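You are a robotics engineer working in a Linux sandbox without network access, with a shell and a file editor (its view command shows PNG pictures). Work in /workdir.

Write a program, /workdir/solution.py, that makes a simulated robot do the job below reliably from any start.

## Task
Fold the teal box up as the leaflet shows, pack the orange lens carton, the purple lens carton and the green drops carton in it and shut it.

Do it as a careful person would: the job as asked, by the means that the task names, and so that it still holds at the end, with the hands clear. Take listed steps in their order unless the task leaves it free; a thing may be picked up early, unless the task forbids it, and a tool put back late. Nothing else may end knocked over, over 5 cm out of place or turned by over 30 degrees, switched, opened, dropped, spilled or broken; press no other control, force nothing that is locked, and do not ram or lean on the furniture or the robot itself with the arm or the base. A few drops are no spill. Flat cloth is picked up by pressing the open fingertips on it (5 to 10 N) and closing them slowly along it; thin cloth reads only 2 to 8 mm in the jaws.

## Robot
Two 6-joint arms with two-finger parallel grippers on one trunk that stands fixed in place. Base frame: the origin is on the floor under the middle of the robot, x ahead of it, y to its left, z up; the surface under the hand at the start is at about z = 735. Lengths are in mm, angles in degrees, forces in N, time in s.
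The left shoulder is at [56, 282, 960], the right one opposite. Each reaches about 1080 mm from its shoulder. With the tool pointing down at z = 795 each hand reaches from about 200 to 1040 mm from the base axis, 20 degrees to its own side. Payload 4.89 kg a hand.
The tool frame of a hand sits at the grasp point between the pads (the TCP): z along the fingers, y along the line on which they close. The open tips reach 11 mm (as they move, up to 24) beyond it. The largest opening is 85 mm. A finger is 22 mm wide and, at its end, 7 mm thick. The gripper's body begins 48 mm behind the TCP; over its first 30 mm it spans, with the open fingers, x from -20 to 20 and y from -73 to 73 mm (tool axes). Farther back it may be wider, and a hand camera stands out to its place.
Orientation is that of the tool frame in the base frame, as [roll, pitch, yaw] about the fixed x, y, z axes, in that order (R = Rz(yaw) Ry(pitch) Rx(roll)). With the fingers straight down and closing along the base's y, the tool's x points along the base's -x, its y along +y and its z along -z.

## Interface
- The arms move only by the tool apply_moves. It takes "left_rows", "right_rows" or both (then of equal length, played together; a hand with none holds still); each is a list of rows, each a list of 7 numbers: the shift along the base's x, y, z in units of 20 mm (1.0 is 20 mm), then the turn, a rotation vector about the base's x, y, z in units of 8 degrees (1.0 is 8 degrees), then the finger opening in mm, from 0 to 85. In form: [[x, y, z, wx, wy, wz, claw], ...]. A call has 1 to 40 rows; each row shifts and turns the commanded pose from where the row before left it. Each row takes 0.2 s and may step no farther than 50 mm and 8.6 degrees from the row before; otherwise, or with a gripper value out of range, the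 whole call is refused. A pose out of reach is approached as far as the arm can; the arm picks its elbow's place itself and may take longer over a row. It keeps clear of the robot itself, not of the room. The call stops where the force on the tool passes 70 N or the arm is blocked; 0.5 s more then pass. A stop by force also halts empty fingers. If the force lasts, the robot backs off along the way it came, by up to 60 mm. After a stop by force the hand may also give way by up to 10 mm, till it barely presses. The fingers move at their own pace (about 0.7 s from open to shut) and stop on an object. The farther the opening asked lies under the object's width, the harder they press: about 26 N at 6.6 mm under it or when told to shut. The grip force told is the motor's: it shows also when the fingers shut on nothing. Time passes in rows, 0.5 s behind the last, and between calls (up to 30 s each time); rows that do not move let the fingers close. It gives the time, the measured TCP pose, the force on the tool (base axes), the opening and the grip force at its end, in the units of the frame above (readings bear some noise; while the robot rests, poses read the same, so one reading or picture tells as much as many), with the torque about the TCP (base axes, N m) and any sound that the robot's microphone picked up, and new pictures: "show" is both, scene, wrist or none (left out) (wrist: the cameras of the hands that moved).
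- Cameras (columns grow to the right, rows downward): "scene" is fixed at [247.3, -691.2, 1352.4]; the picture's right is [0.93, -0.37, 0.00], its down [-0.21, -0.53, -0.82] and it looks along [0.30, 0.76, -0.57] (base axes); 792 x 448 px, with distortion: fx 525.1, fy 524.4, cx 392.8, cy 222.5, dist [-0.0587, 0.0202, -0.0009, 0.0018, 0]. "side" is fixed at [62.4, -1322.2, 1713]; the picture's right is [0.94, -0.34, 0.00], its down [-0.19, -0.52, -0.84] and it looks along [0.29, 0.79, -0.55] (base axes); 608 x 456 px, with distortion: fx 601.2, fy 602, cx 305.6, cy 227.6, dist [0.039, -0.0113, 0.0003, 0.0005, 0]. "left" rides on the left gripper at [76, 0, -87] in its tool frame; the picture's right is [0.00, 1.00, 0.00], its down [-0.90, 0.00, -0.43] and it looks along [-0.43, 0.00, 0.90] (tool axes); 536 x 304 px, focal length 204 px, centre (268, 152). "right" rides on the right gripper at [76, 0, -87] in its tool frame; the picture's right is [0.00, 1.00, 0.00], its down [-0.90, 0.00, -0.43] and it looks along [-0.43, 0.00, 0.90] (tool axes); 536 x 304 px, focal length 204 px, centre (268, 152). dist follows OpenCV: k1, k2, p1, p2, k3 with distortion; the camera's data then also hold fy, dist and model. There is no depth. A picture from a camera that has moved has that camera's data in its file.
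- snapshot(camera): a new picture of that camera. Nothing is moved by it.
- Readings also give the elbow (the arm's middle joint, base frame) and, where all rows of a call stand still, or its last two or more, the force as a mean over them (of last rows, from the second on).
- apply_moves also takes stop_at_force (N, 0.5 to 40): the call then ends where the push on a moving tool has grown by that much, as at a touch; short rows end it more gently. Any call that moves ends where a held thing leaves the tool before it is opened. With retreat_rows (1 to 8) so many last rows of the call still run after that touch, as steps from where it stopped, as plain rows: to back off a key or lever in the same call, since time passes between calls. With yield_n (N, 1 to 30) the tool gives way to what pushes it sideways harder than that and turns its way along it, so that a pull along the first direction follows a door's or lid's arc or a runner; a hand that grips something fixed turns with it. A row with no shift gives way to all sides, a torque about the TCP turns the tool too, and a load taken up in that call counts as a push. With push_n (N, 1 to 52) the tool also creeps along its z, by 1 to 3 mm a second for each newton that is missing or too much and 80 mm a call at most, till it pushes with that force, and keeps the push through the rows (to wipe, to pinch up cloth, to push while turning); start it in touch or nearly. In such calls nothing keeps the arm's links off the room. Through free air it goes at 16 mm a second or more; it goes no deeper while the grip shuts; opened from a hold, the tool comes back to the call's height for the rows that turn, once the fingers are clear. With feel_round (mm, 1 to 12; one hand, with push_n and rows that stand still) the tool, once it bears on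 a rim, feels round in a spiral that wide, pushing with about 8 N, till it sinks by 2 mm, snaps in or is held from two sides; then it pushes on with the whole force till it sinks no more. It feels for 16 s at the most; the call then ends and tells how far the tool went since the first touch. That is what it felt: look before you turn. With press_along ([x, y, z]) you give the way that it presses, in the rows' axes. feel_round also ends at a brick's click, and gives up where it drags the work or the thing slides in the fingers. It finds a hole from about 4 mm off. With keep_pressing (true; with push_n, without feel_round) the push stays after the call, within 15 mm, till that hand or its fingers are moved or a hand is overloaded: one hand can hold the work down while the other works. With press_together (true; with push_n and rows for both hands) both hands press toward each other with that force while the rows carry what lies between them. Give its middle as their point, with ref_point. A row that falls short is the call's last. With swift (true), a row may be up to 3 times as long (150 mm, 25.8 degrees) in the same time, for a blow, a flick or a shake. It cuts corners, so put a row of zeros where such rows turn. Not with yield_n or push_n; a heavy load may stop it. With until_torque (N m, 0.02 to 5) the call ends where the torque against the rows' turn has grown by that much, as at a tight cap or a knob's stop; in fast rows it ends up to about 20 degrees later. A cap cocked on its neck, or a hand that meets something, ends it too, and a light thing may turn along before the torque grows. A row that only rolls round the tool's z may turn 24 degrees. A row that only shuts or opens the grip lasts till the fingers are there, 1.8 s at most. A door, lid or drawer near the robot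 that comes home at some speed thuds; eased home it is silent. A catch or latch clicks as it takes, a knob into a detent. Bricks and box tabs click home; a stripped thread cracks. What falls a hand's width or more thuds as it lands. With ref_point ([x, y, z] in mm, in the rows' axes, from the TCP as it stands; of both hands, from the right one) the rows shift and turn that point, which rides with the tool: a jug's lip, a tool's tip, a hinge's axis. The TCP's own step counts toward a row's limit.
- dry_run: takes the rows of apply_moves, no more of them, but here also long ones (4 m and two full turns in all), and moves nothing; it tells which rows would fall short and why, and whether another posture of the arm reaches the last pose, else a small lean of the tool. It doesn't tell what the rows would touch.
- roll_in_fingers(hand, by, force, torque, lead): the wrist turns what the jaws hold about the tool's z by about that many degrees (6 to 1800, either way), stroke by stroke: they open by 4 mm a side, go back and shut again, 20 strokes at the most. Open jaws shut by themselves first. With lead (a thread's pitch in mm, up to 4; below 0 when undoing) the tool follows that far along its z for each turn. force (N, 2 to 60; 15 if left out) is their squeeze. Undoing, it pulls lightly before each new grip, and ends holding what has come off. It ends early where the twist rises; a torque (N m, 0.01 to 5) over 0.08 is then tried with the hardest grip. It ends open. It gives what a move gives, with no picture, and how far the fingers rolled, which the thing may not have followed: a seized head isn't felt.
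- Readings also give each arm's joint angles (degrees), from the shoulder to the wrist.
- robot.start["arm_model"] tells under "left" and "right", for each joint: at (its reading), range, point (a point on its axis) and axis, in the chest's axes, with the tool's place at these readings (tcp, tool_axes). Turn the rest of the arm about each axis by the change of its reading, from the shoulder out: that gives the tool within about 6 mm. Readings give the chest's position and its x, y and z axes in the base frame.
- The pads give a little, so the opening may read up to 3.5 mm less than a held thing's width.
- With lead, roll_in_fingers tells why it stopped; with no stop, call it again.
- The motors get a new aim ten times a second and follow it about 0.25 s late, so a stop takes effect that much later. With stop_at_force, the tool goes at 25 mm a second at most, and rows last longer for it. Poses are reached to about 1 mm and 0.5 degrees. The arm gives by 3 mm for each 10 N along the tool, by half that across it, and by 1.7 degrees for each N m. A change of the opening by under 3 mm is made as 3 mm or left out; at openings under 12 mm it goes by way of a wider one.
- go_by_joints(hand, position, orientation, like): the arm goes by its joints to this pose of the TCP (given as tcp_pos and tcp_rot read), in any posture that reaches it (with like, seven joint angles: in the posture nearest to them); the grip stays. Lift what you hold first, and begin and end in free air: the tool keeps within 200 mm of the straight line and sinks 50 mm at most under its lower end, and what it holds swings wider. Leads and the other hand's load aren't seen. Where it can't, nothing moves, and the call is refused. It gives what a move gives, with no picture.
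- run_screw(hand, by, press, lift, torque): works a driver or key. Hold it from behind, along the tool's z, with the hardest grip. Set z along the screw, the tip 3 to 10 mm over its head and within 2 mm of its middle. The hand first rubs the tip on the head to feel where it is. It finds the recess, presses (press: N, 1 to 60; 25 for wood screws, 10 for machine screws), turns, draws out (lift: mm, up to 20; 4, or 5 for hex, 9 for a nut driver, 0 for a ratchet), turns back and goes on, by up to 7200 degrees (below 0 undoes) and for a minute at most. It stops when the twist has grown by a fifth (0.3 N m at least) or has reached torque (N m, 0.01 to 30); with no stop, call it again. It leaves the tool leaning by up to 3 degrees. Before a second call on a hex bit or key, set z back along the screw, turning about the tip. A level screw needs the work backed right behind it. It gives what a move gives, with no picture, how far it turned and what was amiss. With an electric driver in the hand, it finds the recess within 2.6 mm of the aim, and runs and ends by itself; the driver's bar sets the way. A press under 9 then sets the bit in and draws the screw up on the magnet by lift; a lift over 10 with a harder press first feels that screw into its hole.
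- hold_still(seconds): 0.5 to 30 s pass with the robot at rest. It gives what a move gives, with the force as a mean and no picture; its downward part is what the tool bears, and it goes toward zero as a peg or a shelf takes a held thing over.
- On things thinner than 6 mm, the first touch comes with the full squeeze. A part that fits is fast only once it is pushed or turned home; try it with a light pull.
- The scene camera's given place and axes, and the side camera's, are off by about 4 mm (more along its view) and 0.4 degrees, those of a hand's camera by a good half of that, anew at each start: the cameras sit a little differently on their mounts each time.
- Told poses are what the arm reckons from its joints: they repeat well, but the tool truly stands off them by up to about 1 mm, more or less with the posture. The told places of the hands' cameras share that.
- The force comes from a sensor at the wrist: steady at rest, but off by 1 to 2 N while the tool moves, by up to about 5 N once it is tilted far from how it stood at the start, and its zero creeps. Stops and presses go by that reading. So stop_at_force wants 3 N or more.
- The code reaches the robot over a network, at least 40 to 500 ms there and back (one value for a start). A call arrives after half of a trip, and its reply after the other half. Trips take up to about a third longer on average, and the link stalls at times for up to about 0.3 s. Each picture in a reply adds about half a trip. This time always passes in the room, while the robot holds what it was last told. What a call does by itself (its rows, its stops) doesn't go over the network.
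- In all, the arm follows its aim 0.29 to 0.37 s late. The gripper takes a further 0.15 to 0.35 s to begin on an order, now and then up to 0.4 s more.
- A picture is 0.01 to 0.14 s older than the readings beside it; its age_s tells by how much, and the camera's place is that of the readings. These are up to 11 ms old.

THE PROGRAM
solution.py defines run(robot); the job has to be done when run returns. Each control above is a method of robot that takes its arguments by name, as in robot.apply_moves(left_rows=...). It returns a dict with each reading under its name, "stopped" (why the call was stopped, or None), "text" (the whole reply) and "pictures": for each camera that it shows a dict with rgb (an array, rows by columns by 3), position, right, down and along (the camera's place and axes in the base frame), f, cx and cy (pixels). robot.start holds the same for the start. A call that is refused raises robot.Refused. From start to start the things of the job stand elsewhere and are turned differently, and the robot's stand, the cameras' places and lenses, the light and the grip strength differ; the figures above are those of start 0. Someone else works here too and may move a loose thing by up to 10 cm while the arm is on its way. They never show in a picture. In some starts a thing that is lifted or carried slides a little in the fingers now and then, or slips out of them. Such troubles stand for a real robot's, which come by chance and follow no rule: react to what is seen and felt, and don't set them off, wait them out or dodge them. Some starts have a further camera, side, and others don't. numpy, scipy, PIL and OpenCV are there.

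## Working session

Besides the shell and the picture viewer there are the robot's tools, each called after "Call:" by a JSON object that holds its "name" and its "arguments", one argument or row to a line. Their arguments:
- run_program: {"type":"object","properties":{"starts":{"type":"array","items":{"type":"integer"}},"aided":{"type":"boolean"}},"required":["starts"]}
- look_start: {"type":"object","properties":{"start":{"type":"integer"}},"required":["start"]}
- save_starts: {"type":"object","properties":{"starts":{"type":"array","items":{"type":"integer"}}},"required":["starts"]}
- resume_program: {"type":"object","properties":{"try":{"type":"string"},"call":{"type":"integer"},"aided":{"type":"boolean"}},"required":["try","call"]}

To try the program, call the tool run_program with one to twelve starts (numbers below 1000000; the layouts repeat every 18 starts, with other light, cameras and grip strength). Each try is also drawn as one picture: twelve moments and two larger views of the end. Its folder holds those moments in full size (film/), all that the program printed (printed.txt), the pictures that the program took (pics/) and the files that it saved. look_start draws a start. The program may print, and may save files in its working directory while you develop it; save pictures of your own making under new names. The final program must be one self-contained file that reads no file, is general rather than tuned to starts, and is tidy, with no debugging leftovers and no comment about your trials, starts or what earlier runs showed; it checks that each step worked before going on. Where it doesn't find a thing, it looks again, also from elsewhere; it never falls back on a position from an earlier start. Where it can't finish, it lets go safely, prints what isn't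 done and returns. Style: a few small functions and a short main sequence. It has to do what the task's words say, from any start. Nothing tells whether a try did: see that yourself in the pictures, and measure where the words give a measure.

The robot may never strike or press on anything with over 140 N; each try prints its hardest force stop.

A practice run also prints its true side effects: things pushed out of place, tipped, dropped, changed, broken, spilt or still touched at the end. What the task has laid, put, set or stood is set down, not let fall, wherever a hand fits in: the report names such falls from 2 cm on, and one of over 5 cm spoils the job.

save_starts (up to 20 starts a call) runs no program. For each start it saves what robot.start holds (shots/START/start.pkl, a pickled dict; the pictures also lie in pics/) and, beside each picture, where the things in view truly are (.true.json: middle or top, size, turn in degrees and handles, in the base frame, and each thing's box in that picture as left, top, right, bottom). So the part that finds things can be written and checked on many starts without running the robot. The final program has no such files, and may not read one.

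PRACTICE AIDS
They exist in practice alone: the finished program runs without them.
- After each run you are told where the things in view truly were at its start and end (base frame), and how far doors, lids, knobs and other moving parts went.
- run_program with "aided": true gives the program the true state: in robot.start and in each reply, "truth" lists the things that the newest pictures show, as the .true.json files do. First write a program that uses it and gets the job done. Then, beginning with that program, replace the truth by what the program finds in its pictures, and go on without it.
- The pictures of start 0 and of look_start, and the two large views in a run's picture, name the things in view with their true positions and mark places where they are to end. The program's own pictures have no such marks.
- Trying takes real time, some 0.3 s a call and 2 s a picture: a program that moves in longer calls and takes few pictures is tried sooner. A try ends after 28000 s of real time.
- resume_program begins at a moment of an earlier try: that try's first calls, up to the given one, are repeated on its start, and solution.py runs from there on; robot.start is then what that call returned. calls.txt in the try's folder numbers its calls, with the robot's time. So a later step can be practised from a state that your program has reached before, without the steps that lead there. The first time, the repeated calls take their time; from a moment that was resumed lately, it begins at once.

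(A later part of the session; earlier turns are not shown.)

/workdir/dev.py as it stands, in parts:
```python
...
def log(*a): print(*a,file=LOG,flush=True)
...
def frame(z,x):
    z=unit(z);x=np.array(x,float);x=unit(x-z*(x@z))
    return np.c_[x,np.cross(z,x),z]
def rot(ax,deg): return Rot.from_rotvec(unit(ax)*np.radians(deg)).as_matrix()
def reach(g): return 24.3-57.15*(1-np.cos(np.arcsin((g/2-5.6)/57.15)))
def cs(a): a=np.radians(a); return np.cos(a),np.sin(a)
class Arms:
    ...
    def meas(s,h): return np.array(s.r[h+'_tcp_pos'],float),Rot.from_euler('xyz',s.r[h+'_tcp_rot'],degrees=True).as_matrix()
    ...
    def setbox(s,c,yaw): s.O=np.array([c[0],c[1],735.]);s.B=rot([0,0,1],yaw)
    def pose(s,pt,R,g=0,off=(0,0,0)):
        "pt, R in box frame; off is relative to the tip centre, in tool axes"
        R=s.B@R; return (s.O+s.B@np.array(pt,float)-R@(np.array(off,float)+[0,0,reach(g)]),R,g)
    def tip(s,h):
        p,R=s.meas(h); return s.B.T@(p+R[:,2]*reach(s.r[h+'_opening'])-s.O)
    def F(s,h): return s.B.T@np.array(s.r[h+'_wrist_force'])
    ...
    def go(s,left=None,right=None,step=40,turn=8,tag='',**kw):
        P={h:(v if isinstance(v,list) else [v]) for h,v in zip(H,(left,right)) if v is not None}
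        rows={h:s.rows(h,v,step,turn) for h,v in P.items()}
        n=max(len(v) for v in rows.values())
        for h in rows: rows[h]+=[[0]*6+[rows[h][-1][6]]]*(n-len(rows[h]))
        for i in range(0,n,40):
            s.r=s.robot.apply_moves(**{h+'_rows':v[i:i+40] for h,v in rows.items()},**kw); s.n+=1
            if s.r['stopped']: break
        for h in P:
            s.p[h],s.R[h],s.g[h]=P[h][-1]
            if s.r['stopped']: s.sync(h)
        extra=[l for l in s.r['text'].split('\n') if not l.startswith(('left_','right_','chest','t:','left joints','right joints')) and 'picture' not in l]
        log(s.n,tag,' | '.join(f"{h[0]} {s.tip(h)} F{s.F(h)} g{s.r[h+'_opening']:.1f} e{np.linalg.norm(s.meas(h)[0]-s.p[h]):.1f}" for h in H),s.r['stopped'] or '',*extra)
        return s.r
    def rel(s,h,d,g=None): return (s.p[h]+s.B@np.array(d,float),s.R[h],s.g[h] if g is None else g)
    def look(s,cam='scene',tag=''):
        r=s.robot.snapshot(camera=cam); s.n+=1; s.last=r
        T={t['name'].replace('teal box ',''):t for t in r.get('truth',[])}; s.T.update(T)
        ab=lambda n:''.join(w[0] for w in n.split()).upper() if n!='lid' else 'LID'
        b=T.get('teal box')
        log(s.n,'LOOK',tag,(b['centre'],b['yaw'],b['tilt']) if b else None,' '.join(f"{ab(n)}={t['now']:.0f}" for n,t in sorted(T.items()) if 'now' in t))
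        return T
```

```bash
cd /workdir; cat > last.sh <<'E'
d=$(ls -d runs/*/ | sort | tail -1); echo $d; cat $d/log.txt | tail -${1:-100}; ls $d/pics/*.png | xargs -n1 basename | tr '\n' ' '
E
sh last.sh
```

```text
runs/003_start2/
1  l [ -0.3  29.7 120.2] F[ 1.5  0.2 -1.2] g0.0 e0.4 | r [ 139.9 -200.   149.8] F[-0.5 -0.4  0.4] g0.0 e0.3 
2  l [-0.9 30.3 15.4] F[ 1.5 -0.2 -0.6] g0.0 e1.0 | r [144.2 -40.3  59.7] F[-0.2 -0.7  0.1] g0.0 e0.9 
3  l [-0.3 30.1  5.3] F[1.1 0.9 0.6] g0.0 e0.0 | r [145.4 -40.   59.3] F[-0.5 -0.3 -0.3] g0.0 e0.8 stopped in row 7 (left hand): the force on the tool changed by as much as was asked; the commanded pose now lies on the row's line, as far along as the tool got stopped in row 7 (left hand): the force on the tool changed by as much as was asked; the commanded pose now lies on the row's line, as far along as the tool got
t: 6.9
left_tcp_pos: [451.6, 188.7, 760.0]
left_tcp_rot: [-144.9, 0.0, -179.4]
left_wrist_force: [1.1, 0.9, 0.6]
left_moment: [-0.14, 0.09, -0.07]
left_opening: 0.0
left_grasp_force: 27.4
left_joint angles: [-6.2, 25.2, 0.0, 140.5, 161.7, 55.1, -6.9]
left_elbow: [241.0, 433.0, 1345.0]
right_tcp_pos: [598.3, 106.7, 818.3]
right_tcp_rot: [-180.0, -0.2, -89.3]
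right_wrist_force: [-0.5, -0.3, -0.3]
right_moment: [0.04, -0.08, 0.01]
right_opening: 0.0
right_grasp_force: 28.2
right_joint angles: [34.2, 45.5, 0.0, 74.8, 120.2, 90.1, -56.5]
right_elbow: [306.8, -243.9, 1258.1]
left joints allow a turn about the tool's z of: [160.0, -180.0]
chest position: [0.1, -0.1, 960.2]
chest axes: [[1.0, 0.0, 0.0], [0.0, 1.0, 0.0], [0.0, 0.0, 1.0]]
stopped in row 7 (left hand): the force on the tool changed by as much as was asked; the commanded pose now lies on the row's line, as far along as the tool got
4  l [-0.2 30.1  4.7] F[0.2 0.1 7.4] g0.0 e2.3 | r [145.3 -40.   59.3] F[-0.6  0.   0.1] g0.0 e0.8 
5  l [-0.2 30.   4.6] F[-0.2  0.1  7.8] g0.0 e2.2 | r [145. -40.  10.] F[-0.6 -0.1  0.3] g0.0 e0.1 
6  l [-0.1 30.1  5.3] F[ 1.  -0.1  1.8] g0.0 e3.0 | r [144.8 -39.7  -0.5] F[-0.4 -0.2  0.3] g0.0 e0.0 stopped in row 12 (right hand): the force on the tool changed by as much as was asked; the commanded pose now lies on the row's line, as far along as the tool got stopped in row 12 (right hand): the force on the tool changed by as much as was asked; the commanded pose now lies on the row's line, as far along as the tool got
7  l [-0.1 30.1  5.3] F[ 1.  -0.1  2. ] g0.0 e3.0 | r [145.7 -40.4   0.7] F[-0.7 -0.1 -0.2] g0.0 e0.8 
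8  l [-0.2 30.2  5.5] F[1.1 0.4 0.3] g0.0 e3.2 | r [132.6 -40.1   2.2] F[-1.3 -0.5  3.2] g0.0 e0.0 stopped in row 15 (right hand): the force on the tool changed by as much as was asked; the commanded pose now lies on the row's line, as far along as the tool got stopped in row 15 (right hand): the force on the tool changed by as much as was asked; the commanded pose now lies on the row's line, as far along as the tool got
9 LOOK  ([452.0, 145.0, 736.0], 1.0, 0) BW=0 FW=0 IW=-0 LBE=0 LFE=0 LS=0 LID=-0 RBE=0 RFE=0 RS=-0 WT=-0
10  l [-0.1 30.2  5.5] F[0.8 0.4 0. ] g0.0 e3.2 | r [132.4 -40.2   6. ] F[-0.1 -0.7  0. ] g0.0 e2.5 
11 LOOK  ([452.0, 145.0, 736.0], 1.0, 0) BW=0 FW=0 IW=-0 LBE=0 LFE=0 LS=0 LID=-0 RBE=0 RFE=0 RS=-0 WT=-0
12  l [-0.1 30.2  5.5] F[ 1.1  0.3 -0.3] g0.0 e3.2 | r [130.2 -39.9  14.1] F[-0.3 -0.3 -0.7] g0.0 e2.1 
13 LOOK  ([452.0, 145.0, 736.0], 1.0, 0) BW=0 FW=0 IW=-0 LBE=0 LFE=0 LS=0 LID=-0 RBE=0 RFE=0 RS=-0 WT=-0
14  l [-0.1 30.1  5.5] F[0.6 0.7 0.3] g0.0 e3.2 | r [121.2 -39.7  27.2] F[-0.4  0.1 -0.4] g0.0 e2.5 
15 LOOK  ([452.0, 145.0, 736.0], 1.0, 0) BW=0 FW=0 IW=-0 LBE=0 LFE=0 LS=0 LID=-0 RBE=0 RFE=0 RS=-0 WT=-0
16  l [-0.1 30.1  5.5] F[ 0.4 -0.1 -0.3] g0.0 e3.2 | r [106.8 -39.6  37.1] F[-0.1  0.1  0.3] g0.0 e2.3 
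17 LOOK  ([452.0, 145.0, 736.0], 1.0, 0) BW=0 FW=0 IW=-0 LBE=0 LFE=0 LS=0 LID=-0 RBE=0 RFE=0 RS=0 WT=-0
18  l [-0.1 30.1  5.5] F[0.8 0.5 0.3] g0.0 e3.2 | r [ 80.9 -39.2  43.2] F[-0.3  0.   0.4] g0.0 e2.5 
19 LOOK  ([452.0, 145.0, 736.0], 1.0, 0) BW=0 FW=0 IW=-0 LBE=0 LFE=0 LS=0 LID=-0 RBE=0 RFE=0 RS=0 WT=-0
20  l [-0.1 30.1  5.5] F[0.6 0.8 0.6] g0.0 e3.2 | r [151.2 -39.6  43. ] F[-0.7 -0.5 -0.2] g0.0 e2.7 
21 LOOK  ([452.0, 145.0, 736.0], 1.0, 0) BW=0 FW=0 LBE=0 LFE=0 LLW=0 LS=0 LID=-0 RBE=0 RFE=0 RS=0 WT=-0
23 LOOK  ([452.0, 145.0, 736.0], 1.0, 0) BW=0 FW=0 LBE=0 LFE=-0 LLW=0 LS=0 LID=-0 RBE=0 RFE=0 RS=0 WT=-0
000_left.png 000_right.png 000_scene.png 000_side.png 010_right.png 010_scene.png 011_scene.png 013_scene.png 015_scene.png 017_scene.png 019_scene.png 021_scene.png 023_scene.png 026_scene.png 
```

```bash
cd /workdir; python3 - <<'E'
from PIL import Image
d='runs/003_start2/pics/'
a=Image.open(d+'010_right.png').rotate(180).resize((1072,608),Image.LANCZOS)
b=Image.open(d+'010_scene.png')
M=Image.new('RGB',(1072+792,608));M.paste(a,(0,0));M.paste(b,(1072,0));M=M.point(lambda v:int(255*(v/255)**.6));M.save('v/a.png')
E
```

```text
(no output)
```

View /workdir/v/a.png

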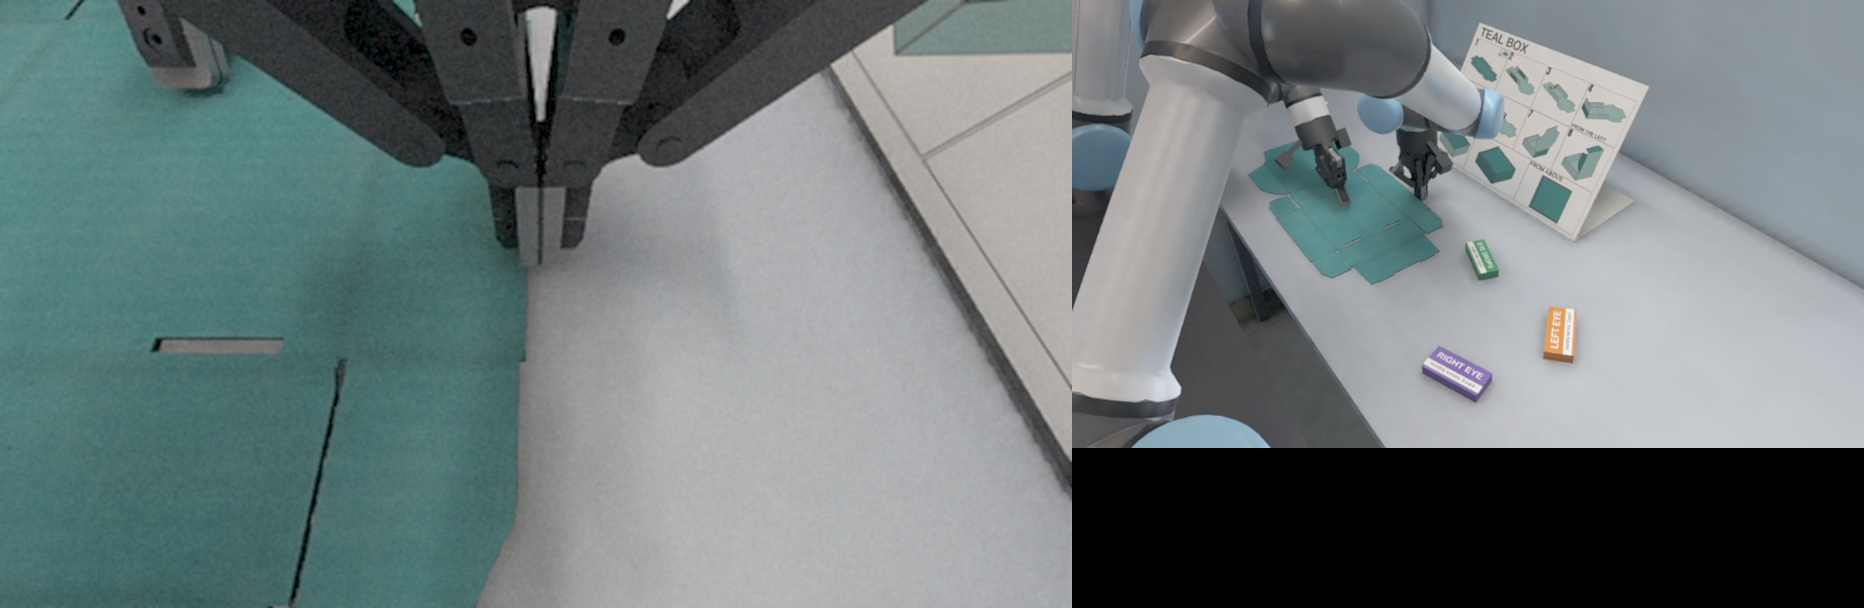

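```bash
cd /workdir; sed -i "s/s.r\['stopped'\] or '',\*extra)/('STOP '+s.r['stopped'][:70]) if s.r['stopped'] else '',*[e for e in extra if e!=s.r['stopped']])/" dev.py
cat > solution.py <<'E'
import sys; sys.path.insert(0,'/workdir')
from dev import *
def run(robot):
    A=Arms(robot); A.setbox([452.4,144.8],0.0)
    R0=frame([0,0,-1],[-1,0,0])
    def probe(R,g,off,name):
        pt=np.array([10,-320,0.])
        A.go(right=A.pose(pt+[0,0,30],R,g,off))
        A.go(right=A.pose(pt+[0,0,12],R,g,off))
        A.go(right=A.pose(pt+[0,0,-10],R,g,off),stop_at_force=3,step=1)
        A.go(right=A.rel('right',[0,0,-1]))
        p,Q=A.meas('right'); op=A.r['right_opening']
        print(name,'tcp z',round(p[2]-735,2),'down in tool',np.round(-Q[2],3).tolist(),'op',op,'Fz',A.F('right')[2])
        A.go(right=A.rel('right',[0,0,30]))
    A.go(right=A.pose([10,-320,150],R0,85))
    for a in (0,5,10,20,30,45,60):
        probe(rot([1,0,0],a)@R0,85,(0,-46 if a else 0,0),f'open tilt y {a}')
    for a in (0,10,20,30,45,60):
        probe(rot([1,0,0],a)@R0,0,(0,0,0),f'shut tilt y {a}')
    for a in (10,20,30,45):
        probe(rot([0,1,0],a)@R0,0,(0,0,0),f'shut tilt x {a}')
    for g in (20,40,60):
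        probe(R0,g,(0,0,0),f'open {g}')
E
```

```text
(no output)
```

Call:
{"name": "run_program", "arguments": {
  "starts": [2]
}}

```text
start 2: the program ran to its end; ended at 140 s after 101 calls; force stops 0; side effects: none; picture: runs/004_start2/film.png
truly, at the start (base frame, mm): teal box middle [452.0, 145.0, 736.0], turned 1.0 degrees; orange lens carton middle [559.0, -322.0, 744.0], turned 42.0 degrees; teal box inside top [452.0, 146.0, 738.0], turned 1.0 degrees; purple lens carton middle [389.0, -286.0, 744.0], turned -69.0 degrees; green drops carton middle [567.0, -116.0, 744.0], turned -111.0 degrees; teal box right side middle [556.0, 146.0, 736.0], turned to -0.0 degrees (shut 90.0, open 0.0); teal box right back ear middle [554.0, 253.0, 736.0], turned to 0.0 degrees (shut 90.0, open 0.0); teal box back wall middle [451.0, 253.0, 736.0], turned to -0.0 degrees (shut 90.0, open 0.0); teal box right front ear middle [557.0, 38.0, 736.0], turned to -0.0 degrees (shut 90.0, open 0.0); teal box right lid wing middle [543.0, 360.0, 736.0], turned to 0.0 degrees (shut 90.0, open 0.0); box leaflet middle [813.0, 43.0, 868.0], turned -85.0 degrees; teal box front wall middle [454.0, 36.0, 736.0], turned to -0.0 degrees (shut 90.0, open 0.0); teal box lid middle [450.0, 356.0, 736.0], turned to 0.0 degrees (shut 90.0, open 0.0); teal box wall top middle [454.0, 6.0, 736.0], turned to -0.0 degrees (shut 90.0, open 0.0); teal box left side middle [349.0, 144.0, 736.0], turned to -0.0 degrees (shut 90.0, open 0.0); teal box left back ear middle [348.0, 251.0, 736.0], turned to 0.0 degrees (shut 90.0, open 0.0)
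truly, at the end (base frame, mm): teal box middle [452.0, 145.0, 736.0], turned 1.0 degrees; orange lens carton middle [559.0, -322.0, 744.0], turned 42.0 degrees; teal box inside top [452.0, 146.0, 738.0], turned 1.0 degrees; purple lens carton middle [389.0, -286.0, 744.0], turned -69.0 degrees; green drops carton middle [567.0, -116.0, 744.0], turned -111.0 degrees; teal box inner wall middle [454.0, -23.0, 736.0], turned to -0.0 degrees (shut 90.0, open 0.0); teal box wall top middle [454.0, 6.0, 736.0], turned to -0.0 degrees (shut 90.0, open 0.0); teal box front wall middle [454.0, 36.0, 736.0], turned to -0.0 degrees (shut 90.0, open 0.0); teal box right front ear middle [557.0, 38.0, 736.0], turned to -0.0 degrees (shut 90.0, open 0.0); teal box left front ear middle [351.0, 36.0, 736.0], turned to -0.0 degrees (shut 90.0, open 0.0); teal box right side middle [556.0, 146.0, 736.0], turned to -0.0 degrees (shut 90.0, open 0.0); teal box right back ear middle [554.0, 253.0, 736.0], turned to 0.0 degrees (shut 90.0, open 0.0); teal box back wall middle [451.0, 253.0, 736.0], turned to -0.0 degrees (shut 90.0, open 0.0); teal box right lid wing middle [543.0, 360.0, 736.0], turned to 0.0 degrees (shut 90.0, open 0.0); box leaflet middle [813.0, 43.0, 868.0], turned -85.0 degrees; teal box left side middle [349.0, 144.0, 736.0], turned to -0.0 degrees (shut 90.0, open 0.0)
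truly, parts that move: teal box right side turns from 90 (shut) to 0 (open) degrees: -0 at the start, -0 to -0 on the way, -0 at the end; teal box right back ear turns from 90 (shut) to 0 (open) degrees: 0 at the start, 0 to 0 on the way, 0 at the end; teal box back wall turns from 90 (shut) to 0 (open) degrees: -0 at the start, -0 to -0 on the way, -0 at the end; teal box right front ear turns from 90 (shut) to 0 (open) degrees: -0 at the start, -0 to -0 on the way, -0 at the end; teal box right lid wing turns from 90 (shut) to 0 (open) degrees: 0 at the start, 0 to 0 on the way, 0 at the end; teal box front wall turns from 90 (shut) to 0 (open) degrees: -0 at the start, -0 to -0 on the way, -0 at the end; teal box lid turns from 90 (shut) to 0 (open) degrees: 0 at the start, 0 to 0 on the way, 0 at the end; teal box wall top turns from 90 (shut) to 0 (open) degrees: -0 at the start, -0 to -0 on the way, -0 at the end
open tilt y 0 tcp z 10.6 down in tool [-0.002, -0.0, 1.0] op 85.2 Fz 2.9
open tilt y 5 tcp z 14.6 down in tool [0.003, -0.085, 0.996] op 85.2 Fz 3.0
open tilt y 10 tcp z 18.8 down in tool [-0.002, -0.175, 0.985] op 85.2 Fz 3.1
open tilt y 20 tcp z 25.7 down in tool [0.005, -0.339, 0.941] op 85.7 Fz 3.1
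open tilt y 30 tcp z 32.7 down in tool [0.0, -0.497, 0.868] op 85.2 Fz 2.9
open tilt y 45 tcp z 41.2 down in tool [-0.005, -0.71, 0.705] op 85.2 Fz 3.2
open tilt y 60 tcp z 48.5 down in tool [0.002, -0.864, 0.503] op 85.2 Fz 2.8
shut tilt y 0 tcp z 23.7 down in tool [0.002, -0.002, 1.0] op 0.0 Fz 2.9
shut tilt y 10 tcp z 23.9 down in tool [-0.002, -0.165, 0.986] op 0.0 Fz 3.4
shut tilt y 20 tcp z 23.7 down in tool [0.003, -0.344, 0.939] op 0.0 Fz 3.6
shut tilt y 30 tcp z 22.5 down in tool [-0.002, -0.502, 0.865] op 0.0 Fz 3.9
shut tilt y 45 tcp z 19.9 down in tool [-0.002, -0.71, 0.705] op 0.0 Fz 4.6
shut tilt y 60 tcp z 21.5 down in tool [-0.002, -0.862, 0.508] op 0.0 Fz 8.0
shut tilt x 10 tcp z 25.3 down in tool [-0.174, -0.007, 0.985] op 0.0 Fz 3.7
shut tilt x 20 tcp z 26.0 down in tool [-0.34, -0.002, 0.94] op 0.0 Fz 4.1
shut tilt x 30 tcp z 26.1 down in tool [-0.503, 0.002, 0.864] op 0.0 Fz 5.3
shut tilt x 45 tcp z 24.5 down in tool [-0.706, -0.001, 0.708] op 0.0 Fz 5.5
open 20 tcp z 23.9 down in tool [-0.0, -0.0, 1.0] op 20.1 Fz 3.7
open 40 tcp z 22.3 down in tool [-0.003, 0.003, 1.0] op 40.0 Fz 3.7
open 60 tcp z 18.7 down in tool [0.002, -0.0, 1.0] op 60.0 Fz 3.3
```

```bash
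cd /workdir; sed -i "s/return 24.3-57.15/return 24.0-57.15/" dev.py
cat > solution.py <<'E'
import sys; sys.path.insert(0,'/workdir')
from dev import *
def run(robot):
    A=Arms(robot); A.setbox([452.4,144.8],0.7)
    c,s=cs(35)
    RL=frame([0,-s,-c],[-1,0,0])
    c,s=cs(6)
    RR=frame([-s,0,-c],[0,-1,0]); g=60
    off=(0,30*np.sign(RR[0,1]),0)
    P=lambda u,z:A.pose([u,-40,z],RR,g,off)
    A.go(left=A.pose([0,30,120],RL),right=A.pose([140,-200,150],RR,g,off))
    A.go(left=A.pose([0,30,12],RL),right=P(137,60))
    A.go(left=[A.rel('left',[0,0,-5])]*6,push_n=20,keep_pressing=True)
    A.go(right=P(137,6))
    A.go(right=P(137,-5),stop_at_force=3,step=1)
    z=(A.tip('right')+A.B.T@A.meas('right')[1]@off)[2]; log('z',z)
    for u in (133,131,130,129,128.5,128,127.5):
        A.go(right=P(u,z),tag=f'u{u}')
    A.go(right=P(u,z),show='wrist')
    L=52
    for a0,a1 in((0,5),(5,10),(10,20),(20,40),(40,60),(60,90)):
        A.go(right=[P(u-L+L*cs(a)[0],z+L*cs(a)[1]*0.85) for a in np.arange(a0+2.5,a1+1,2.5)],show='wrist')
        log({t['name']:t['now'] for t in A.r['truth'] if 'right side' in t['name']})
    A.go(right=A.rel('right',[25,0,0]),step=10)
    A.go(right=A.rel('right',[0,0,60]),step=10)
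    A.look()
    robot.hold_still(seconds=10);A.n+=1
    A.look()
E
```

```text
(no output)
```

Call:
{"name": "run_program", "arguments": {
  "starts": [2],
  "aided": true
}}

```text
start 2: the program ran to its end; ended at 42 s after 24 calls; force stops 0; side effects: parcel is still touched; picture: runs/005_start2/film.png
truly, at the start (base frame, mm): teal box middle [452.0, 145.0, 736.0], turned 1.0 degrees; orange lens carton middle [559.0, -322.0, 744.0], turned 42.0 degrees; teal box inside top [452.0, 146.0, 738.0], turned 1.0 degrees; purple lens carton middle [389.0, -286.0, 744.0], turned -69.0 degrees; green drops carton middle [567.0, -116.0, 744.0], turned -111.0 degrees; teal box right side middle [556.0, 146.0, 736.0], turned to -0.0 degrees (shut 90.0, open 0.0); teal box right back ear middle [554.0, 253.0, 736.0], turned to 0.0 degrees (shut 90.0, open 0.0); teal box back wall middle [451.0, 253.0, 736.0], turned to -0.0 degrees (shut 90.0, open 0.0); teal box right front ear middle [557.0, 38.0, 736.0], turned to -0.0 degrees (shut 90.0, open 0.0); teal box right lid wing middle [543.0, 360.0, 736.0], turned to 0.0 degrees (shut 90.0, open 0.0); box leaflet middle [813.0, 43.0, 868.0], turned -85.0 degrees; teal box front wall middle [454.0, 36.0, 736.0], turned to -0.0 degrees (shut 90.0, open 0.0); teal box lid middle [450.0, 356.0, 736.0], turned to 0.0 degrees (shut 90.0, open 0.0); teal box wall top middle [454.0, 6.0, 736.0], turned to -0.0 degrees (shut 90.0, open 0.0); teal box left side middle [349.0, 144.0, 736.0], turned to -0.0 degrees (shut 90.0, open 0.0); teal box left back ear middle [348.0, 251.0, 736.0], turned to 0.0 degrees (shut 90.0, open 0.0)
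truly, at the end (base frame, mm): teal box middle [453.0, 142.0, 736.0], turned 1.0 degrees; orange lens carton middle [559.0, -322.0, 744.0], turned 42.0 degrees; teal box inside top [453.0, 144.0, 738.0], turned 1.0 degrees; purple lens carton middle [389.0, -286.0, 744.0], turned -69.0 degrees; green drops carton middle [567.0, -116.0, 744.0], turned -111.0 degrees; teal box back wall middle [452.0, 251.0, 736.0], turned to 0.1 degrees (shut 90.0, open 0.0); teal box left side middle [350.0, 141.0, 737.0], turned to 0.1 degrees (shut 90.0, open 0.0); teal box right side middle [557.0, 143.0, 737.0], turned to 0.3 degrees (shut 90.0, open 0.0); teal box left back ear middle [349.0, 249.0, 737.0], turned to 0.1 degrees (shut 90.0, open 0.0); teal box right back ear middle [555.0, 251.0, 737.0], turned to 0.1 degrees (shut 90.0, open 0.0); teal box right front ear middle [557.0, 36.0, 737.0], turned to -0.0 degrees (shut 90.0, open 0.0); teal box front wall middle [454.0, 34.0, 737.0], turned to 0.0 degrees (shut 90.0, open 0.0); teal box lid middle [451.0, 354.0, 737.0], turned to -0.1 degrees (shut 90.0, open 0.0); teal box wall top middle [455.0, 4.0, 737.0], turned to 0.0 degrees (shut 90.0, open 0.0); teal box left front ear middle [351.0, 34.0, 737.0], turned to -0.0 degrees (shut 90.0, open 0.0); teal box inner wall middle [455.0, -25.0, 737.0], turned to 0.0 degrees (shut 90.0, open 0.0)
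truly, parts that move: teal box right side turns from 90 (shut) to 0 (open) degrees: -0 at the start, -0 to 7.3 on the way, 0.3 at the end; teal box right back ear turns from 90 (shut) to 0 (open) degrees: 0 at the start, 0 to 0.1 on the way, 0.1 at the end; teal box back wall turns from 90 (shut) to 0 (open) degrees: -0 at the start, -0 to 0.1 on the way, 0.1 at the end; teal box right front ear turns from 90 (shut) to 0 (open) degrees: -0 at the start, -0 to -0 on the way, -0 at the end; teal box right lid wing turns from 90 (shut) to 0 (open) degrees: 0 at the start, 0 to 0 on the way, 0 at the end; teal box front wall turns from 90 (shut) to 0 (open) degrees: -0 at the start, -0 to -0 on the way, 0 at the end; teal box lid turns from 90 (shut) to 0 (open) degrees: 0 at the start, -0.1 to 0 on the way, -0.1 at the end; teal box wall top turns from 90 (shut) to 0 (open) degrees: -0 at the start, -0 to -0 on the way, 0 at the end
```

```bash
cd /workdir; sh last.sh
```

```text
runs/005_start2/
1  l [ -0.3  29.8 120.3] F[ 1.1 -0.3 -0.5] g0.0 e0.6 | r [ 110.4 -199.   153.4] F[-0.2 -0.7  0.5] g60.4 e1.0 
2  l [-0.8 30.3 11.6] F[ 0.4 -0.5 -0.7] g0.0 e1.0 | r [106.8 -39.9  62.5] F[-0.1 -0.8  0.7] g60.4 e0.9 
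3  l [ 0.2 26.1  4.2] F[-2.4  6.3 21.5] g0.0 e4.8 | r [107.1 -39.6  63. ] F[-0.2 -0.2 -0.1] g60.4 e0.5 
4  l [ 0.2 26.1  4.2] F[-2.6  5.6 21.7] g0.0 e4.8 | r [107.1 -39.4   9.2] F[-0.4 -0.7  0.7] g60.4 e0.7 
5  l [ 0.2 26.   4.2] F[-2.4  6.1 21.6] g0.0 e4.9 | r [106.9 -40.1   3.9] F[-0.4  0.   0.7] g60.4 e0.0 STOP stopped in row 8 (right hand): the force on the tool changed by as muc
z 0.7793895089763114
6 u133 l [ 0.3 26.   4.2] F[-2.3  5.8 21.3] g0.0 e4.9 | r [103.9 -39.8   3.9] F[ 0.1 -0.2  0.9] g60.4 e0.8 
7 u131 l [ 0.3 25.9  4.2] F[-2.4  5.9 21.4] g0.0 e5.0 | r [101.9 -39.9   3.9] F[-0.3 -0.4  0.3] g60.4 e0.7 
8 u130 l [ 0.3 25.9  4.2] F[-2.2  5.4 21.1] g0.0 e5.0 | r [100.8 -39.3   3.9] F[-0.1 -0.5  0.4] g60.4 e1.0 
9 u129 l [ 0.3 25.9  4.2] F[-1.8  5.9 21.6] g0.0 e5.0 | r [ 99.8 -39.8   3.6] F[ 0.2 -0.3  0.2] g60.4 e0.8 
10 u128.5 l [ 0.3 25.9  4.2] F[-2.   5.6 21.4] g0.0 e5.0 | r [ 99.7 -39.6   3.8] F[ 0.4 -0.4  0.3] g60.4 e1.1 
11 u128 l [ 0.3 25.9  4.2] F[-1.9  5.5 21.9] g0.0 e5.0 | r [ 99.2 -39.7   4.1] F[ 2.1 -1.6 -0.5] g60.9 e1.1 
12 u127.5 l [ 0.3 25.9  4.2] F[-2.2  5.8 21.9] g0.0 e5.0 | r [ 99.  -39.8   4. ] F[ 4.2 -1.4  0.7] g60.9 e1.3 
13  l [ 0.2 25.8  4.2] F[-2.3  5.4 21.6] g0.0 e5.1 | r [ 99.  -39.8   4. ] F[ 4.3 -1.7  0.7] g60.9 e1.3 
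14  l [ 0.2 25.8  4.2] F[-2.   5.2 21.6] g0.0 e5.1 | r [ 98.9 -39.6   7.9] F[ 3.1 -2.2 -1.1] g60.9 e1.5 
{'teal box right side': 4.2}
15  l [ 0.2 25.8  4.2] F[-2.2  5.5 21.5] g0.0 e5.1 | r [ 98.5 -39.7  10.7] F[ 3.8 -0.4 -1.6] g60.9 e2.0 
{'teal box right side': 7.3}
16  l [ 0.2 25.7  4.2] F[-1.8  5.3 21.1] g0.0 e5.2 | r [ 95.  -39.4  18.8] F[-0.  -0.7 -0.1] g60.4 e0.8 
{'teal box right side': 0.3}
17  l [ 0.2 25.7  4.2] F[-2.4  5.2 21.7] g0.0 e5.2 | r [ 86.6 -39.4  31.8] F[-0.3 -0.2 -0.2] g60.4 e1.4 
{'teal box right side': 0.3}
18  l [ 0.3 25.7  4.2] F[-0.2  4.  21.2] g0.0 e5.2 | r [ 72.8 -39.1  42.1] F[-0.2 -0.4  0. ] g60.4 e1.4 
{'teal box right side': 0.3}
19  l [ 0.3 25.6  4.2] F[-0.2  3.8 20.9] g0.0 e5.2 | r [ 46.5 -39.   47.6] F[-0.  -0.1  0.3] g60.4 e1.5 
{'teal box right side': 0.3}
20  l [ 0.3 25.6  4.2] F[-0.8  3.9 21. ] g0.0 e5.2 | r [ 71.7 -39.2  47.6] F[-0.6 -0.4  0.1] g60.4 e1.4 
21  l [ 0.3 25.6  4.2] F[ 0.   3.7 20.5] g0.0 e5.2 | r [ 71.6 -39.2 107.6] F[-0.6 -0.1 -0.5] g60.4 e1.4 
22 LOOK  ([453.0, 142.0, 736.0], 1.0, 0) BW=0 FW=0 IW=0 LBE=0 LFE=-0 LS=0 LID=-0 RBE=0 RFE=-0 RS=0 WT=0
24 LOOK  ([453.0, 142.0, 736.0], 1.0, 0) BW=0 FW=0 IW=0 LBE=0 LFE=-0 LS=0 LID=-0 RBE=0 RFE=-0 RS=0 WT=0
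000_left.png 000_right.png 000_scene.png 000_side.png 016_right.png 017_right.png 018_right.png 019_right.png 021_right.png 022_right.png 023_right.png 027_scene.png 030_scene.png 
```

```bash
cd /workdir; cat > solution.py <<'E'
import sys; sys.path.insert(0,'/workdir')
from dev import *
def run(robot):
    A=Arms(robot); A.setbox([452.4,144.8],0.7)
    c,s=cs(35)
    RL=frame([0,-s,-c],[-1,0,0])
    c,s=cs(6)
    RR=frame([-s,0,-c],[0,-1,0]); g=60
    off=(0,30*np.sign(RR[0,1]),0)
    P=lambda u,z:A.pose([u,-40,z],RR,g,off)
    A.go(left=A.pose([0,30,120],RL),right=A.pose([140,-200,150],RR,g,off))
    A.go(left=A.pose([0,20,12],RL),right=P(137,60))
    A.go(left=[A.rel('left',[0,0,-5])]*6,push_n=25,keep_pressing=True,press_along=[0,0,-1])
    A.go(right=P(137,6))
    A.go(right=P(137,-5),stop_at_force=3,step=1)
    z=(A.tip('right')+A.B.T@A.meas('right')[1]@off)[2]-0.5; log('z',z)
    u=126
    A.go(right=P(u,z),step=4)
    L=u-76.5
    def ang(): log({t['name']:t['now'] for t in A.r['truth'] if 'right side' in t['name']})
    for a0,a1 in((0,20),(20,45)):
        A.go(right=[P(u-L+L*cs(a)[0],z+L*cs(a)[1]) for a in np.arange(a0+5,a1+1,5)],show='wrist'); ang()
    A.go(right=A.rel('right',[10,0,10]),step=10,show='wrist'); ang()
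    A.go(right=P(140,z+1),show='wrist'); ang()
    for u in (120,110,100,90,80,75):
        A.go(right=P(u,z+1 if u>110 else 12),show='wrist',step=5,tag=str(u)); ang()
    A.go(right=P(135,12),show='wrist',step=10); ang()
    robot.hold_still(seconds=10);A.n+=1
    A.look('right')
E
```

```text
(no output)
```

Call:
{"name": "run_program", "arguments": {
  "starts": [2],
  "aided": true
}}

```text
start 2: the program ran to its end; ended at 37 s after 19 calls; force stops 0; side effects: parcel is still touched; picture: runs/006_start2/film.png
truly, at the start (base frame, mm): teal box middle [452.0, 145.0, 736.0], turned 1.0 degrees; orange lens carton middle [559.0, -322.0, 744.0], turned 42.0 degrees; teal box inside top [452.0, 146.0, 738.0], turned 1.0 degrees; purple lens carton middle [389.0, -286.0, 744.0], turned -69.0 degrees; green drops carton middle [567.0, -116.0, 744.0], turned -111.0 degrees; teal box right side middle [556.0, 146.0, 736.0], turned to -0.0 degrees (shut 90.0, open 0.0); teal box right back ear middle [554.0, 253.0, 736.0], turned to 0.0 degrees (shut 90.0, open 0.0); teal box back wall middle [451.0, 253.0, 736.0], turned to -0.0 degrees (shut 90.0, open 0.0); teal box right front ear middle [557.0, 38.0, 736.0], turned to -0.0 degrees (shut 90.0, open 0.0); teal box right lid wing middle [543.0, 360.0, 736.0], turned to 0.0 degrees (shut 90.0, open 0.0); box leaflet middle [813.0, 43.0, 868.0], turned -85.0 degrees; teal box front wall middle [454.0, 36.0, 736.0], turned to -0.0 degrees (shut 90.0, open 0.0); teal box lid middle [450.0, 356.0, 736.0], turned to 0.0 degrees (shut 90.0, open 0.0); teal box wall top middle [454.0, 6.0, 736.0], turned to -0.0 degrees (shut 90.0, open 0.0); teal box left side middle [349.0, 144.0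, 736.0], turned to -0.0 degrees (shut 90.0, open 0.0); teal box left back ear middle [348.0, 251.0, 736.0], turned to 0.0 degrees (shut 90.0, open 0.0)
truly, at the end (base frame, mm): teal box middle [448.0, 146.0, 736.0], turned -2.0 degrees; orange lens carton middle [559.0, -322.0, 744.0], turned 42.0 degrees; teal box inside top [448.0, 148.0, 738.0], turned -2.0 degrees; purple lens carton middle [389.0, -286.0, 744.0], turned -69.0 degrees; green drops carton middle [567.0, -116.0, 744.0], turned -111.0 degrees; teal box right side middle [551.0, 142.0, 738.0], turned to 3.2 degrees (shut 90.0, open 0.0); teal box back wall middle [451.0, 254.0, 736.0], turned to 0.1 degrees (shut 90.0, open 0.0); teal box right front ear middle [547.0, 35.0, 738.0], turned to -0.0 degrees (shut 90.0, open 0.0); teal box left side middle [345.0, 149.0, 737.0], turned to 0.2 degrees (shut 90.0, open 0.0); teal box right back ear middle [554.0, 250.0, 738.0], turned to 0.1 degrees (shut 90.0, open 0.0); teal box left back ear middle [348.0, 257.0, 737.0], turned to 0.3 degrees (shut 90.0, open 0.0); teal box front wall middle [444.0, 38.0, 737.0], turned to 0.4 degrees (shut 90.0, open 0.0); teal box wall top middle [443.0, 8.0, 737.0], turned to -0.0 degrees (shut 90.0, open 0.0); teal box inner wall middle [442.0, -22.0, 737.0], turned to -0.0 degrees (shut 90.0, open 0.0); teal box left front ear middle [341.0, 42.0, 737.0], turned to -0.0 degrees (shut 90.0, open 0.0); teal box lid middle [455.0, 357.0, 737.0], turned to -0.1 degrees (shut 90.0, open 0.0)
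truly, parts that move: teal box right side turns from 90 (shut) to 0 (open) degrees: -0 at the start, -0 to 18 on the way, 3.2 at the end; teal box right back ear turns from 90 (shut) to 0 (open) degrees: 0 at the start, 0 to 0.1 on the way, 0.1 at the end; teal box back wall turns from 90 (shut) to 0 (open) degrees: -0 at the start, -0 to 0.2 on the way, 0.1 at the end; teal box right front ear turns from 90 (shut) to 0 (open) degrees: -0 at the start, -0 to -0 on the way, -0 at the end; teal box right lid wing turns from 90 (shut) to 0 (open) degrees: 0 at the start, 0 to 0 on the way, 0 at the end; teal box front wall turns from 90 (shut) to 0 (open) degrees: -0 at the start, -0 to 0.4 on the way, 0.4 at the end; teal box lid turns from 90 (shut) to 0 (open) degrees: 0 at the start, -0.2 to 0 on the way, -0.1 at the end; teal box wall top turns from 90 (shut) to 0 (open) degrees: -0 at the start, -0 to -0 on the way, -0 at the end
```

```bash
cd /workdir; sh last.sh
```

```text
runs/006_start2/
1  l [  0.1  29.8 120.1] F[ 1.1 -0.6 -1. ] g0.0 e0.2 | r [ 110.4 -199.3  152.8] F[-0.6 -0.6  0.7] g60.4 e0.9 
2  l [-1.2 20.2 12. ] F[ 1.4 -0.1 -0.9] g0.0 e1.2 | r [107.4 -39.3  63.5] F[-0.3 -0.8  0.4] g60.4 e0.8 
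3  l [-0.9 20.5  4.5] F[-3.4 -1.3 25. ] g0.0 e2.9 | r [107.3 -39.8  63.7] F[ 0.1 -0.   0. ] g60.4 e0.5 
4  l [-0.9 20.5  4.5] F[-3.7 -1.  25.9] g0.0 e2.9 | r [106.6 -39.8   9.8] F[-0.5 -0.5  0.7] g60.4 e0.9 
5  l [-0.8 20.5  4.5] F[-3.4 -1.2 24.6] g0.0 e2.8 | r [107.1 -39.7   3.6] F[-0.5 -0.3  0.9] g60.4 e0.0 STOP stopped in row 9 (right hand): the force on the tool changed by as muc
z 0.02816472364386513
6  l [-0.8 20.5  4.5] F[-3.2 -1.4 25. ] g0.0 e2.8 | r [ 98.4 -39.7   4.2] F[4.1 0.8 0.9] g61.2 e2.3 
7  l [-0.8 20.5  4.5] F[-2.7 -1.4 25.5] g0.0 e2.8 | r [ 93.1 -39.7  19.9] F[-0.4 -0.7 -0.4] g60.4 e0.5 
{'teal box right side': 0.1}
8  l [-0.8 20.5  4.5] F[-2.9 -1.4 24.8] g0.0 e2.8 | r [ 82.2 -39.9  38.3] F[-0.1  0.   0.3] g60.4 e0.6 
{'teal box right side': 0.1}
9  l [-0.7 20.5  4.5] F[-3.  -1.2 25.4] g0.0 e2.8 | r [ 92.  -40.   48.6] F[-0.8 -0.5  0.3] g60.4 e0.5 
{'teal box right side': 0.1}
10  l [-0.7 20.5  4.5] F[-3.  -2.3 24.8] g0.0 e2.8 | r [110.2 -40.1   4.2] F[-0.6  0.   0.6] g60.4 e0.2 
{'teal box right side': 0.1}
11 120 l [-1.4 20.5  4.5] F[-5.5 -0.9 26.2] g0.0 e3.0 | r [ 95.9 -40.8   6.1] F[13.6 -0.8  0.1] g62.4 e5.7 
{'teal box right side': 2.8}
12 110 l [-3.3 20.9  4.4] F[-11.5   2.6  24.9] g0.0 e4.3 | r [ 88.9 -41.9  19.4] F[19.6 -5.3  3.1] g63.6 e9.1 
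{'teal box right side': 18.0}
13 100 l [-1.7 21.2  4.2] F[-6.2  1.4 24.9] g0.0 e3.6 | r [ 70.5 -39.1  15.5] F[-0.2 -0.3  0.7] g60.4 e1.0 
{'teal box right side': 3.1}
14 90 l [-1.5 21.2  4.2] F[-5.7  0.4 24.7] g0.0 e3.6 | r [ 60.4 -39.2  15.3] F[-0.  -0.4  0.6] g60.4 e0.8 
{'teal box right side': 3.1}
15 80 l [-1.5 21.2  4.2] F[-5.7  0.6 24.5] g0.0 e3.6 | r [ 50.6 -39.4  15.6] F[-0.  -0.2  0.1] g60.4 e0.8 
{'teal box right side': 3.1}
16 75 l [-1.5 21.2  4.2] F[-4.8  0.6 24.4] g0.0 e3.6 | r [ 45.3 -40.1  15.5] F[-0.4 -0.4  0.6] g60.4 e0.3 
{'teal box right side': 3.1}
17  l [-1.4 21.2  4.2] F[-5.7  0.6 25.1] g0.0 e3.5 | r [104.6 -40.4  15.1] F[-1.  -0.3  0.6] g60.4 e0.7 
{'teal box right side': 3.1}
19 LOOK  ([448.0, 146.0, 736.0], -2.0, 0) BW=0 FW=0 IW=-0 LBE=0 LFE=-0 LS=0 LID=-0 RBE=0 RFE=-0 RS=3 WT=-0
000_left.png 000_right.png 000_scene.png 000_side.png 008_right.png 010_right.png 011_right.png 012_right.png 013_right.png 015_right.png 016_right.png 017_right.png 018_right.png 020_right.png 021_right.png 024_right.png 
```

```bash
cd /workdir; cat >> dev.py <<'E'
    def ang(s,*names):
        T={t['name'].replace('teal box ',''):t for t in s.r.get('truth',[])}
        ab=lambda n:''.join(w[0] for w in n.split()).upper() if n!='lid' else 'LID'
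        b=T.get('teal box')
        log('    ',(b['centre'],b['yaw'],b['tilt']) if b else None,' '.join(f"{ab(n)}={t['now']:.0f}" for n,t in sorted(T.items()) if 'now' in t and abs(t['now'])>.7))
E
cat > solution.py <<'E'
import sys; sys.path.insert(0,'/workdir')
from dev import *
def run(robot):
    A=Arms(robot); A.setbox([452.4,144.8],0.7)
    c,s=cs(40)
    RL=frame([0,-s,-c],[-1,0,0])
    c,s=cs(15)
    RR=frame([0,0,-1],[-1,0,0]); g=0
    off=(11,0,0)
    P=lambda u,z:A.pose([u,-30,z],RR,g,off)
    A.go(left=A.pose([0,60,120],RL),right=A.pose([140,-200,150],RR,g,off))
    A.go(left=A.pose([30,45,12],RL),right=P(137,60))
    A.go(left=[A.rel('left',[0,0,-5])]*6,push_n=25,keep_pressing=True,press_along=[0,0,-1])
    A.go(right=P(137,6))
    A.go(right=P(137,-5),stop_at_force=3,step=1)
    z=(A.tip('right'))[2]; log('z',z)
    A.go(right=P(130,z),step=4)
    A.go(right=P(128,z),step=4)
    u=126
    A.go(right=P(u,z),step=4)
    L=u-76.5
    for a0,a1 in((0,10),(10,20),(20,30),(30,45),(45,60)):
        A.go(right=[P(u-L+L*cs(a)[0],z+L*cs(a)[1]) for a in np.arange(a0+5,a1+1,5)],show='wrist'); A.ang()
    A.go(right=A.rel('right',[25,0,0]),step=10,show='wrist'); A.ang()
    A.go(right=P(140,z+1),show='wrist'); A.ang()
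    for u in (120,110,100,90,80,75):
        A.go(right=P(u,z+1 if u>110 else 12),show='wrist',step=5,tag=str(u)); A.ang()
    A.go(right=P(135,12),show='wrist',step=10); A.ang()
    robot.hold_still(seconds=10);A.n+=1
    A.look('right')
E
```

```text
(no output)
```

Call:
{"name": "run_program", "arguments": {
  "starts": [2],
  "aided": true
}}

```text
start 2: the program ran to its end; ended at 41 s after 24 calls; force stops 0; side effects: parcel is still touched; picture: runs/007_start2/film.png
truly, at the start (base frame, mm): teal box middle [452.0, 145.0, 736.0], turned 1.0 degrees; orange lens carton middle [559.0, -322.0, 744.0], turned 42.0 degrees; teal box inside top [452.0, 146.0, 738.0], turned 1.0 degrees; purple lens carton middle [389.0, -286.0, 744.0], turned -69.0 degrees; green drops carton middle [567.0, -116.0, 744.0], turned -111.0 degrees; teal box right side middle [556.0, 146.0, 736.0], turned to -0.0 degrees (shut 90.0, open 0.0); teal box right back ear middle [554.0, 253.0, 736.0], turned to 0.0 degrees (shut 90.0, open 0.0); teal box back wall middle [451.0, 253.0, 736.0], turned to -0.0 degrees (shut 90.0, open 0.0); teal box right front ear middle [557.0, 38.0, 736.0], turned to -0.0 degrees (shut 90.0, open 0.0); teal box right lid wing middle [543.0, 360.0, 736.0], turned to 0.0 degrees (shut 90.0, open 0.0); box leaflet middle [813.0, 43.0, 868.0], turned -85.0 degrees; teal box front wall middle [454.0, 36.0, 736.0], turned to -0.0 degrees (shut 90.0, open 0.0); teal box lid middle [450.0, 356.0, 736.0], turned to 0.0 degrees (shut 90.0, open 0.0); teal box wall top middle [454.0, 6.0, 736.0], turned to -0.0 degrees (shut 90.0, open 0.0); teal box left side middle [349.0, 144.0, 736.0], turned to -0.0 degrees (shut 90.0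, open 0.0); teal box left back ear middle [348.0, 251.0, 736.0], turned to 0.0 degrees (shut 90.0, open 0.0)
truly, at the end (base frame, mm): teal box middle [449.0, 147.0, 736.0], turned -3.0 degrees; orange lens carton middle [559.0, -322.0, 744.0], turned 42.0 degrees; teal box inside top [449.0, 149.0, 738.0], turned -3.0 degrees; purple lens carton middle [389.0, -286.0, 744.0], turned -69.0 degrees; green drops carton middle [567.0, -116.0, 744.0], turned -111.0 degrees; teal box back wall middle [454.0, 256.0, 737.0], turned to 0.3 degrees (shut 90.0, open 0.0); teal box right side middle [552.0, 143.0, 737.0], turned to 1.0 degrees (shut 90.0, open 0.0); teal box right back ear middle [557.0, 250.0, 737.0], turned to 0.2 degrees (shut 90.0, open 0.0); teal box right front ear middle [547.0, 35.0, 737.0], turned to -0.0 degrees (shut 90.0, open 0.0); teal box left back ear middle [351.0, 259.0, 737.0], turned to 0.1 degrees (shut 90.0, open 0.0); teal box left side middle [346.0, 152.0, 737.0], turned to 0.1 degrees (shut 90.0, open 0.0); teal box lid middle [458.0, 358.0, 737.0], turned to -0.3 degrees (shut 90.0, open 0.0); teal box right lid wing middle [551.0, 358.0, 737.0], turned to 0.0 degrees (shut 90.0, open 0.0); teal box front wall middle [444.0, 39.0, 737.0], turned to 0.3 degrees (shut 90.0, open 0.0); teal box wall top middle [443.0, 9.0, 737.0], turned to -0.0 degrees (shut 90.0, open 0.0); teal box left lid wing middle [366.0, 366.0, 737.0], turned to -0.0 degrees (shut 90.0, open 0.0)
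truly, parts that move: teal box right side turns from 90 (shut) to 0 (open) degrees: -0 at the start, -0 to 9.3 on the way, 1 at the end; teal box right back ear turns from 90 (shut) to 0 (open) degrees: 0 at the start, 0 to 0.2 on the way, 0.2 at the end; teal box back wall turns from 90 (shut) to 0 (open) degrees: -0 at the start, -0 to 0.3 on the way, 0.3 at the end; teal box right front ear turns from 90 (shut) to 0 (open) degrees: -0 at the start, -0 to -0 on the way, -0 at the end; teal box right lid wing turns from 90 (shut) to 0 (open) degrees: 0 at the start, 0 to 0 on the way, 0 at the end; teal box front wall turns from 90 (shut) to 0 (open) degrees: -0 at the start, -0 to 0.3 on the way, 0.3 at the end; teal box lid turns from 90 (shut) to 0 (open) degrees: 0 at the start, -0.3 to 0 on the way, -0.3 at the end; teal box wall top turns from 90 (shut) to 0 (open) degrees: -0 at the start, -0 to -0 on the way, -0 at the end
```

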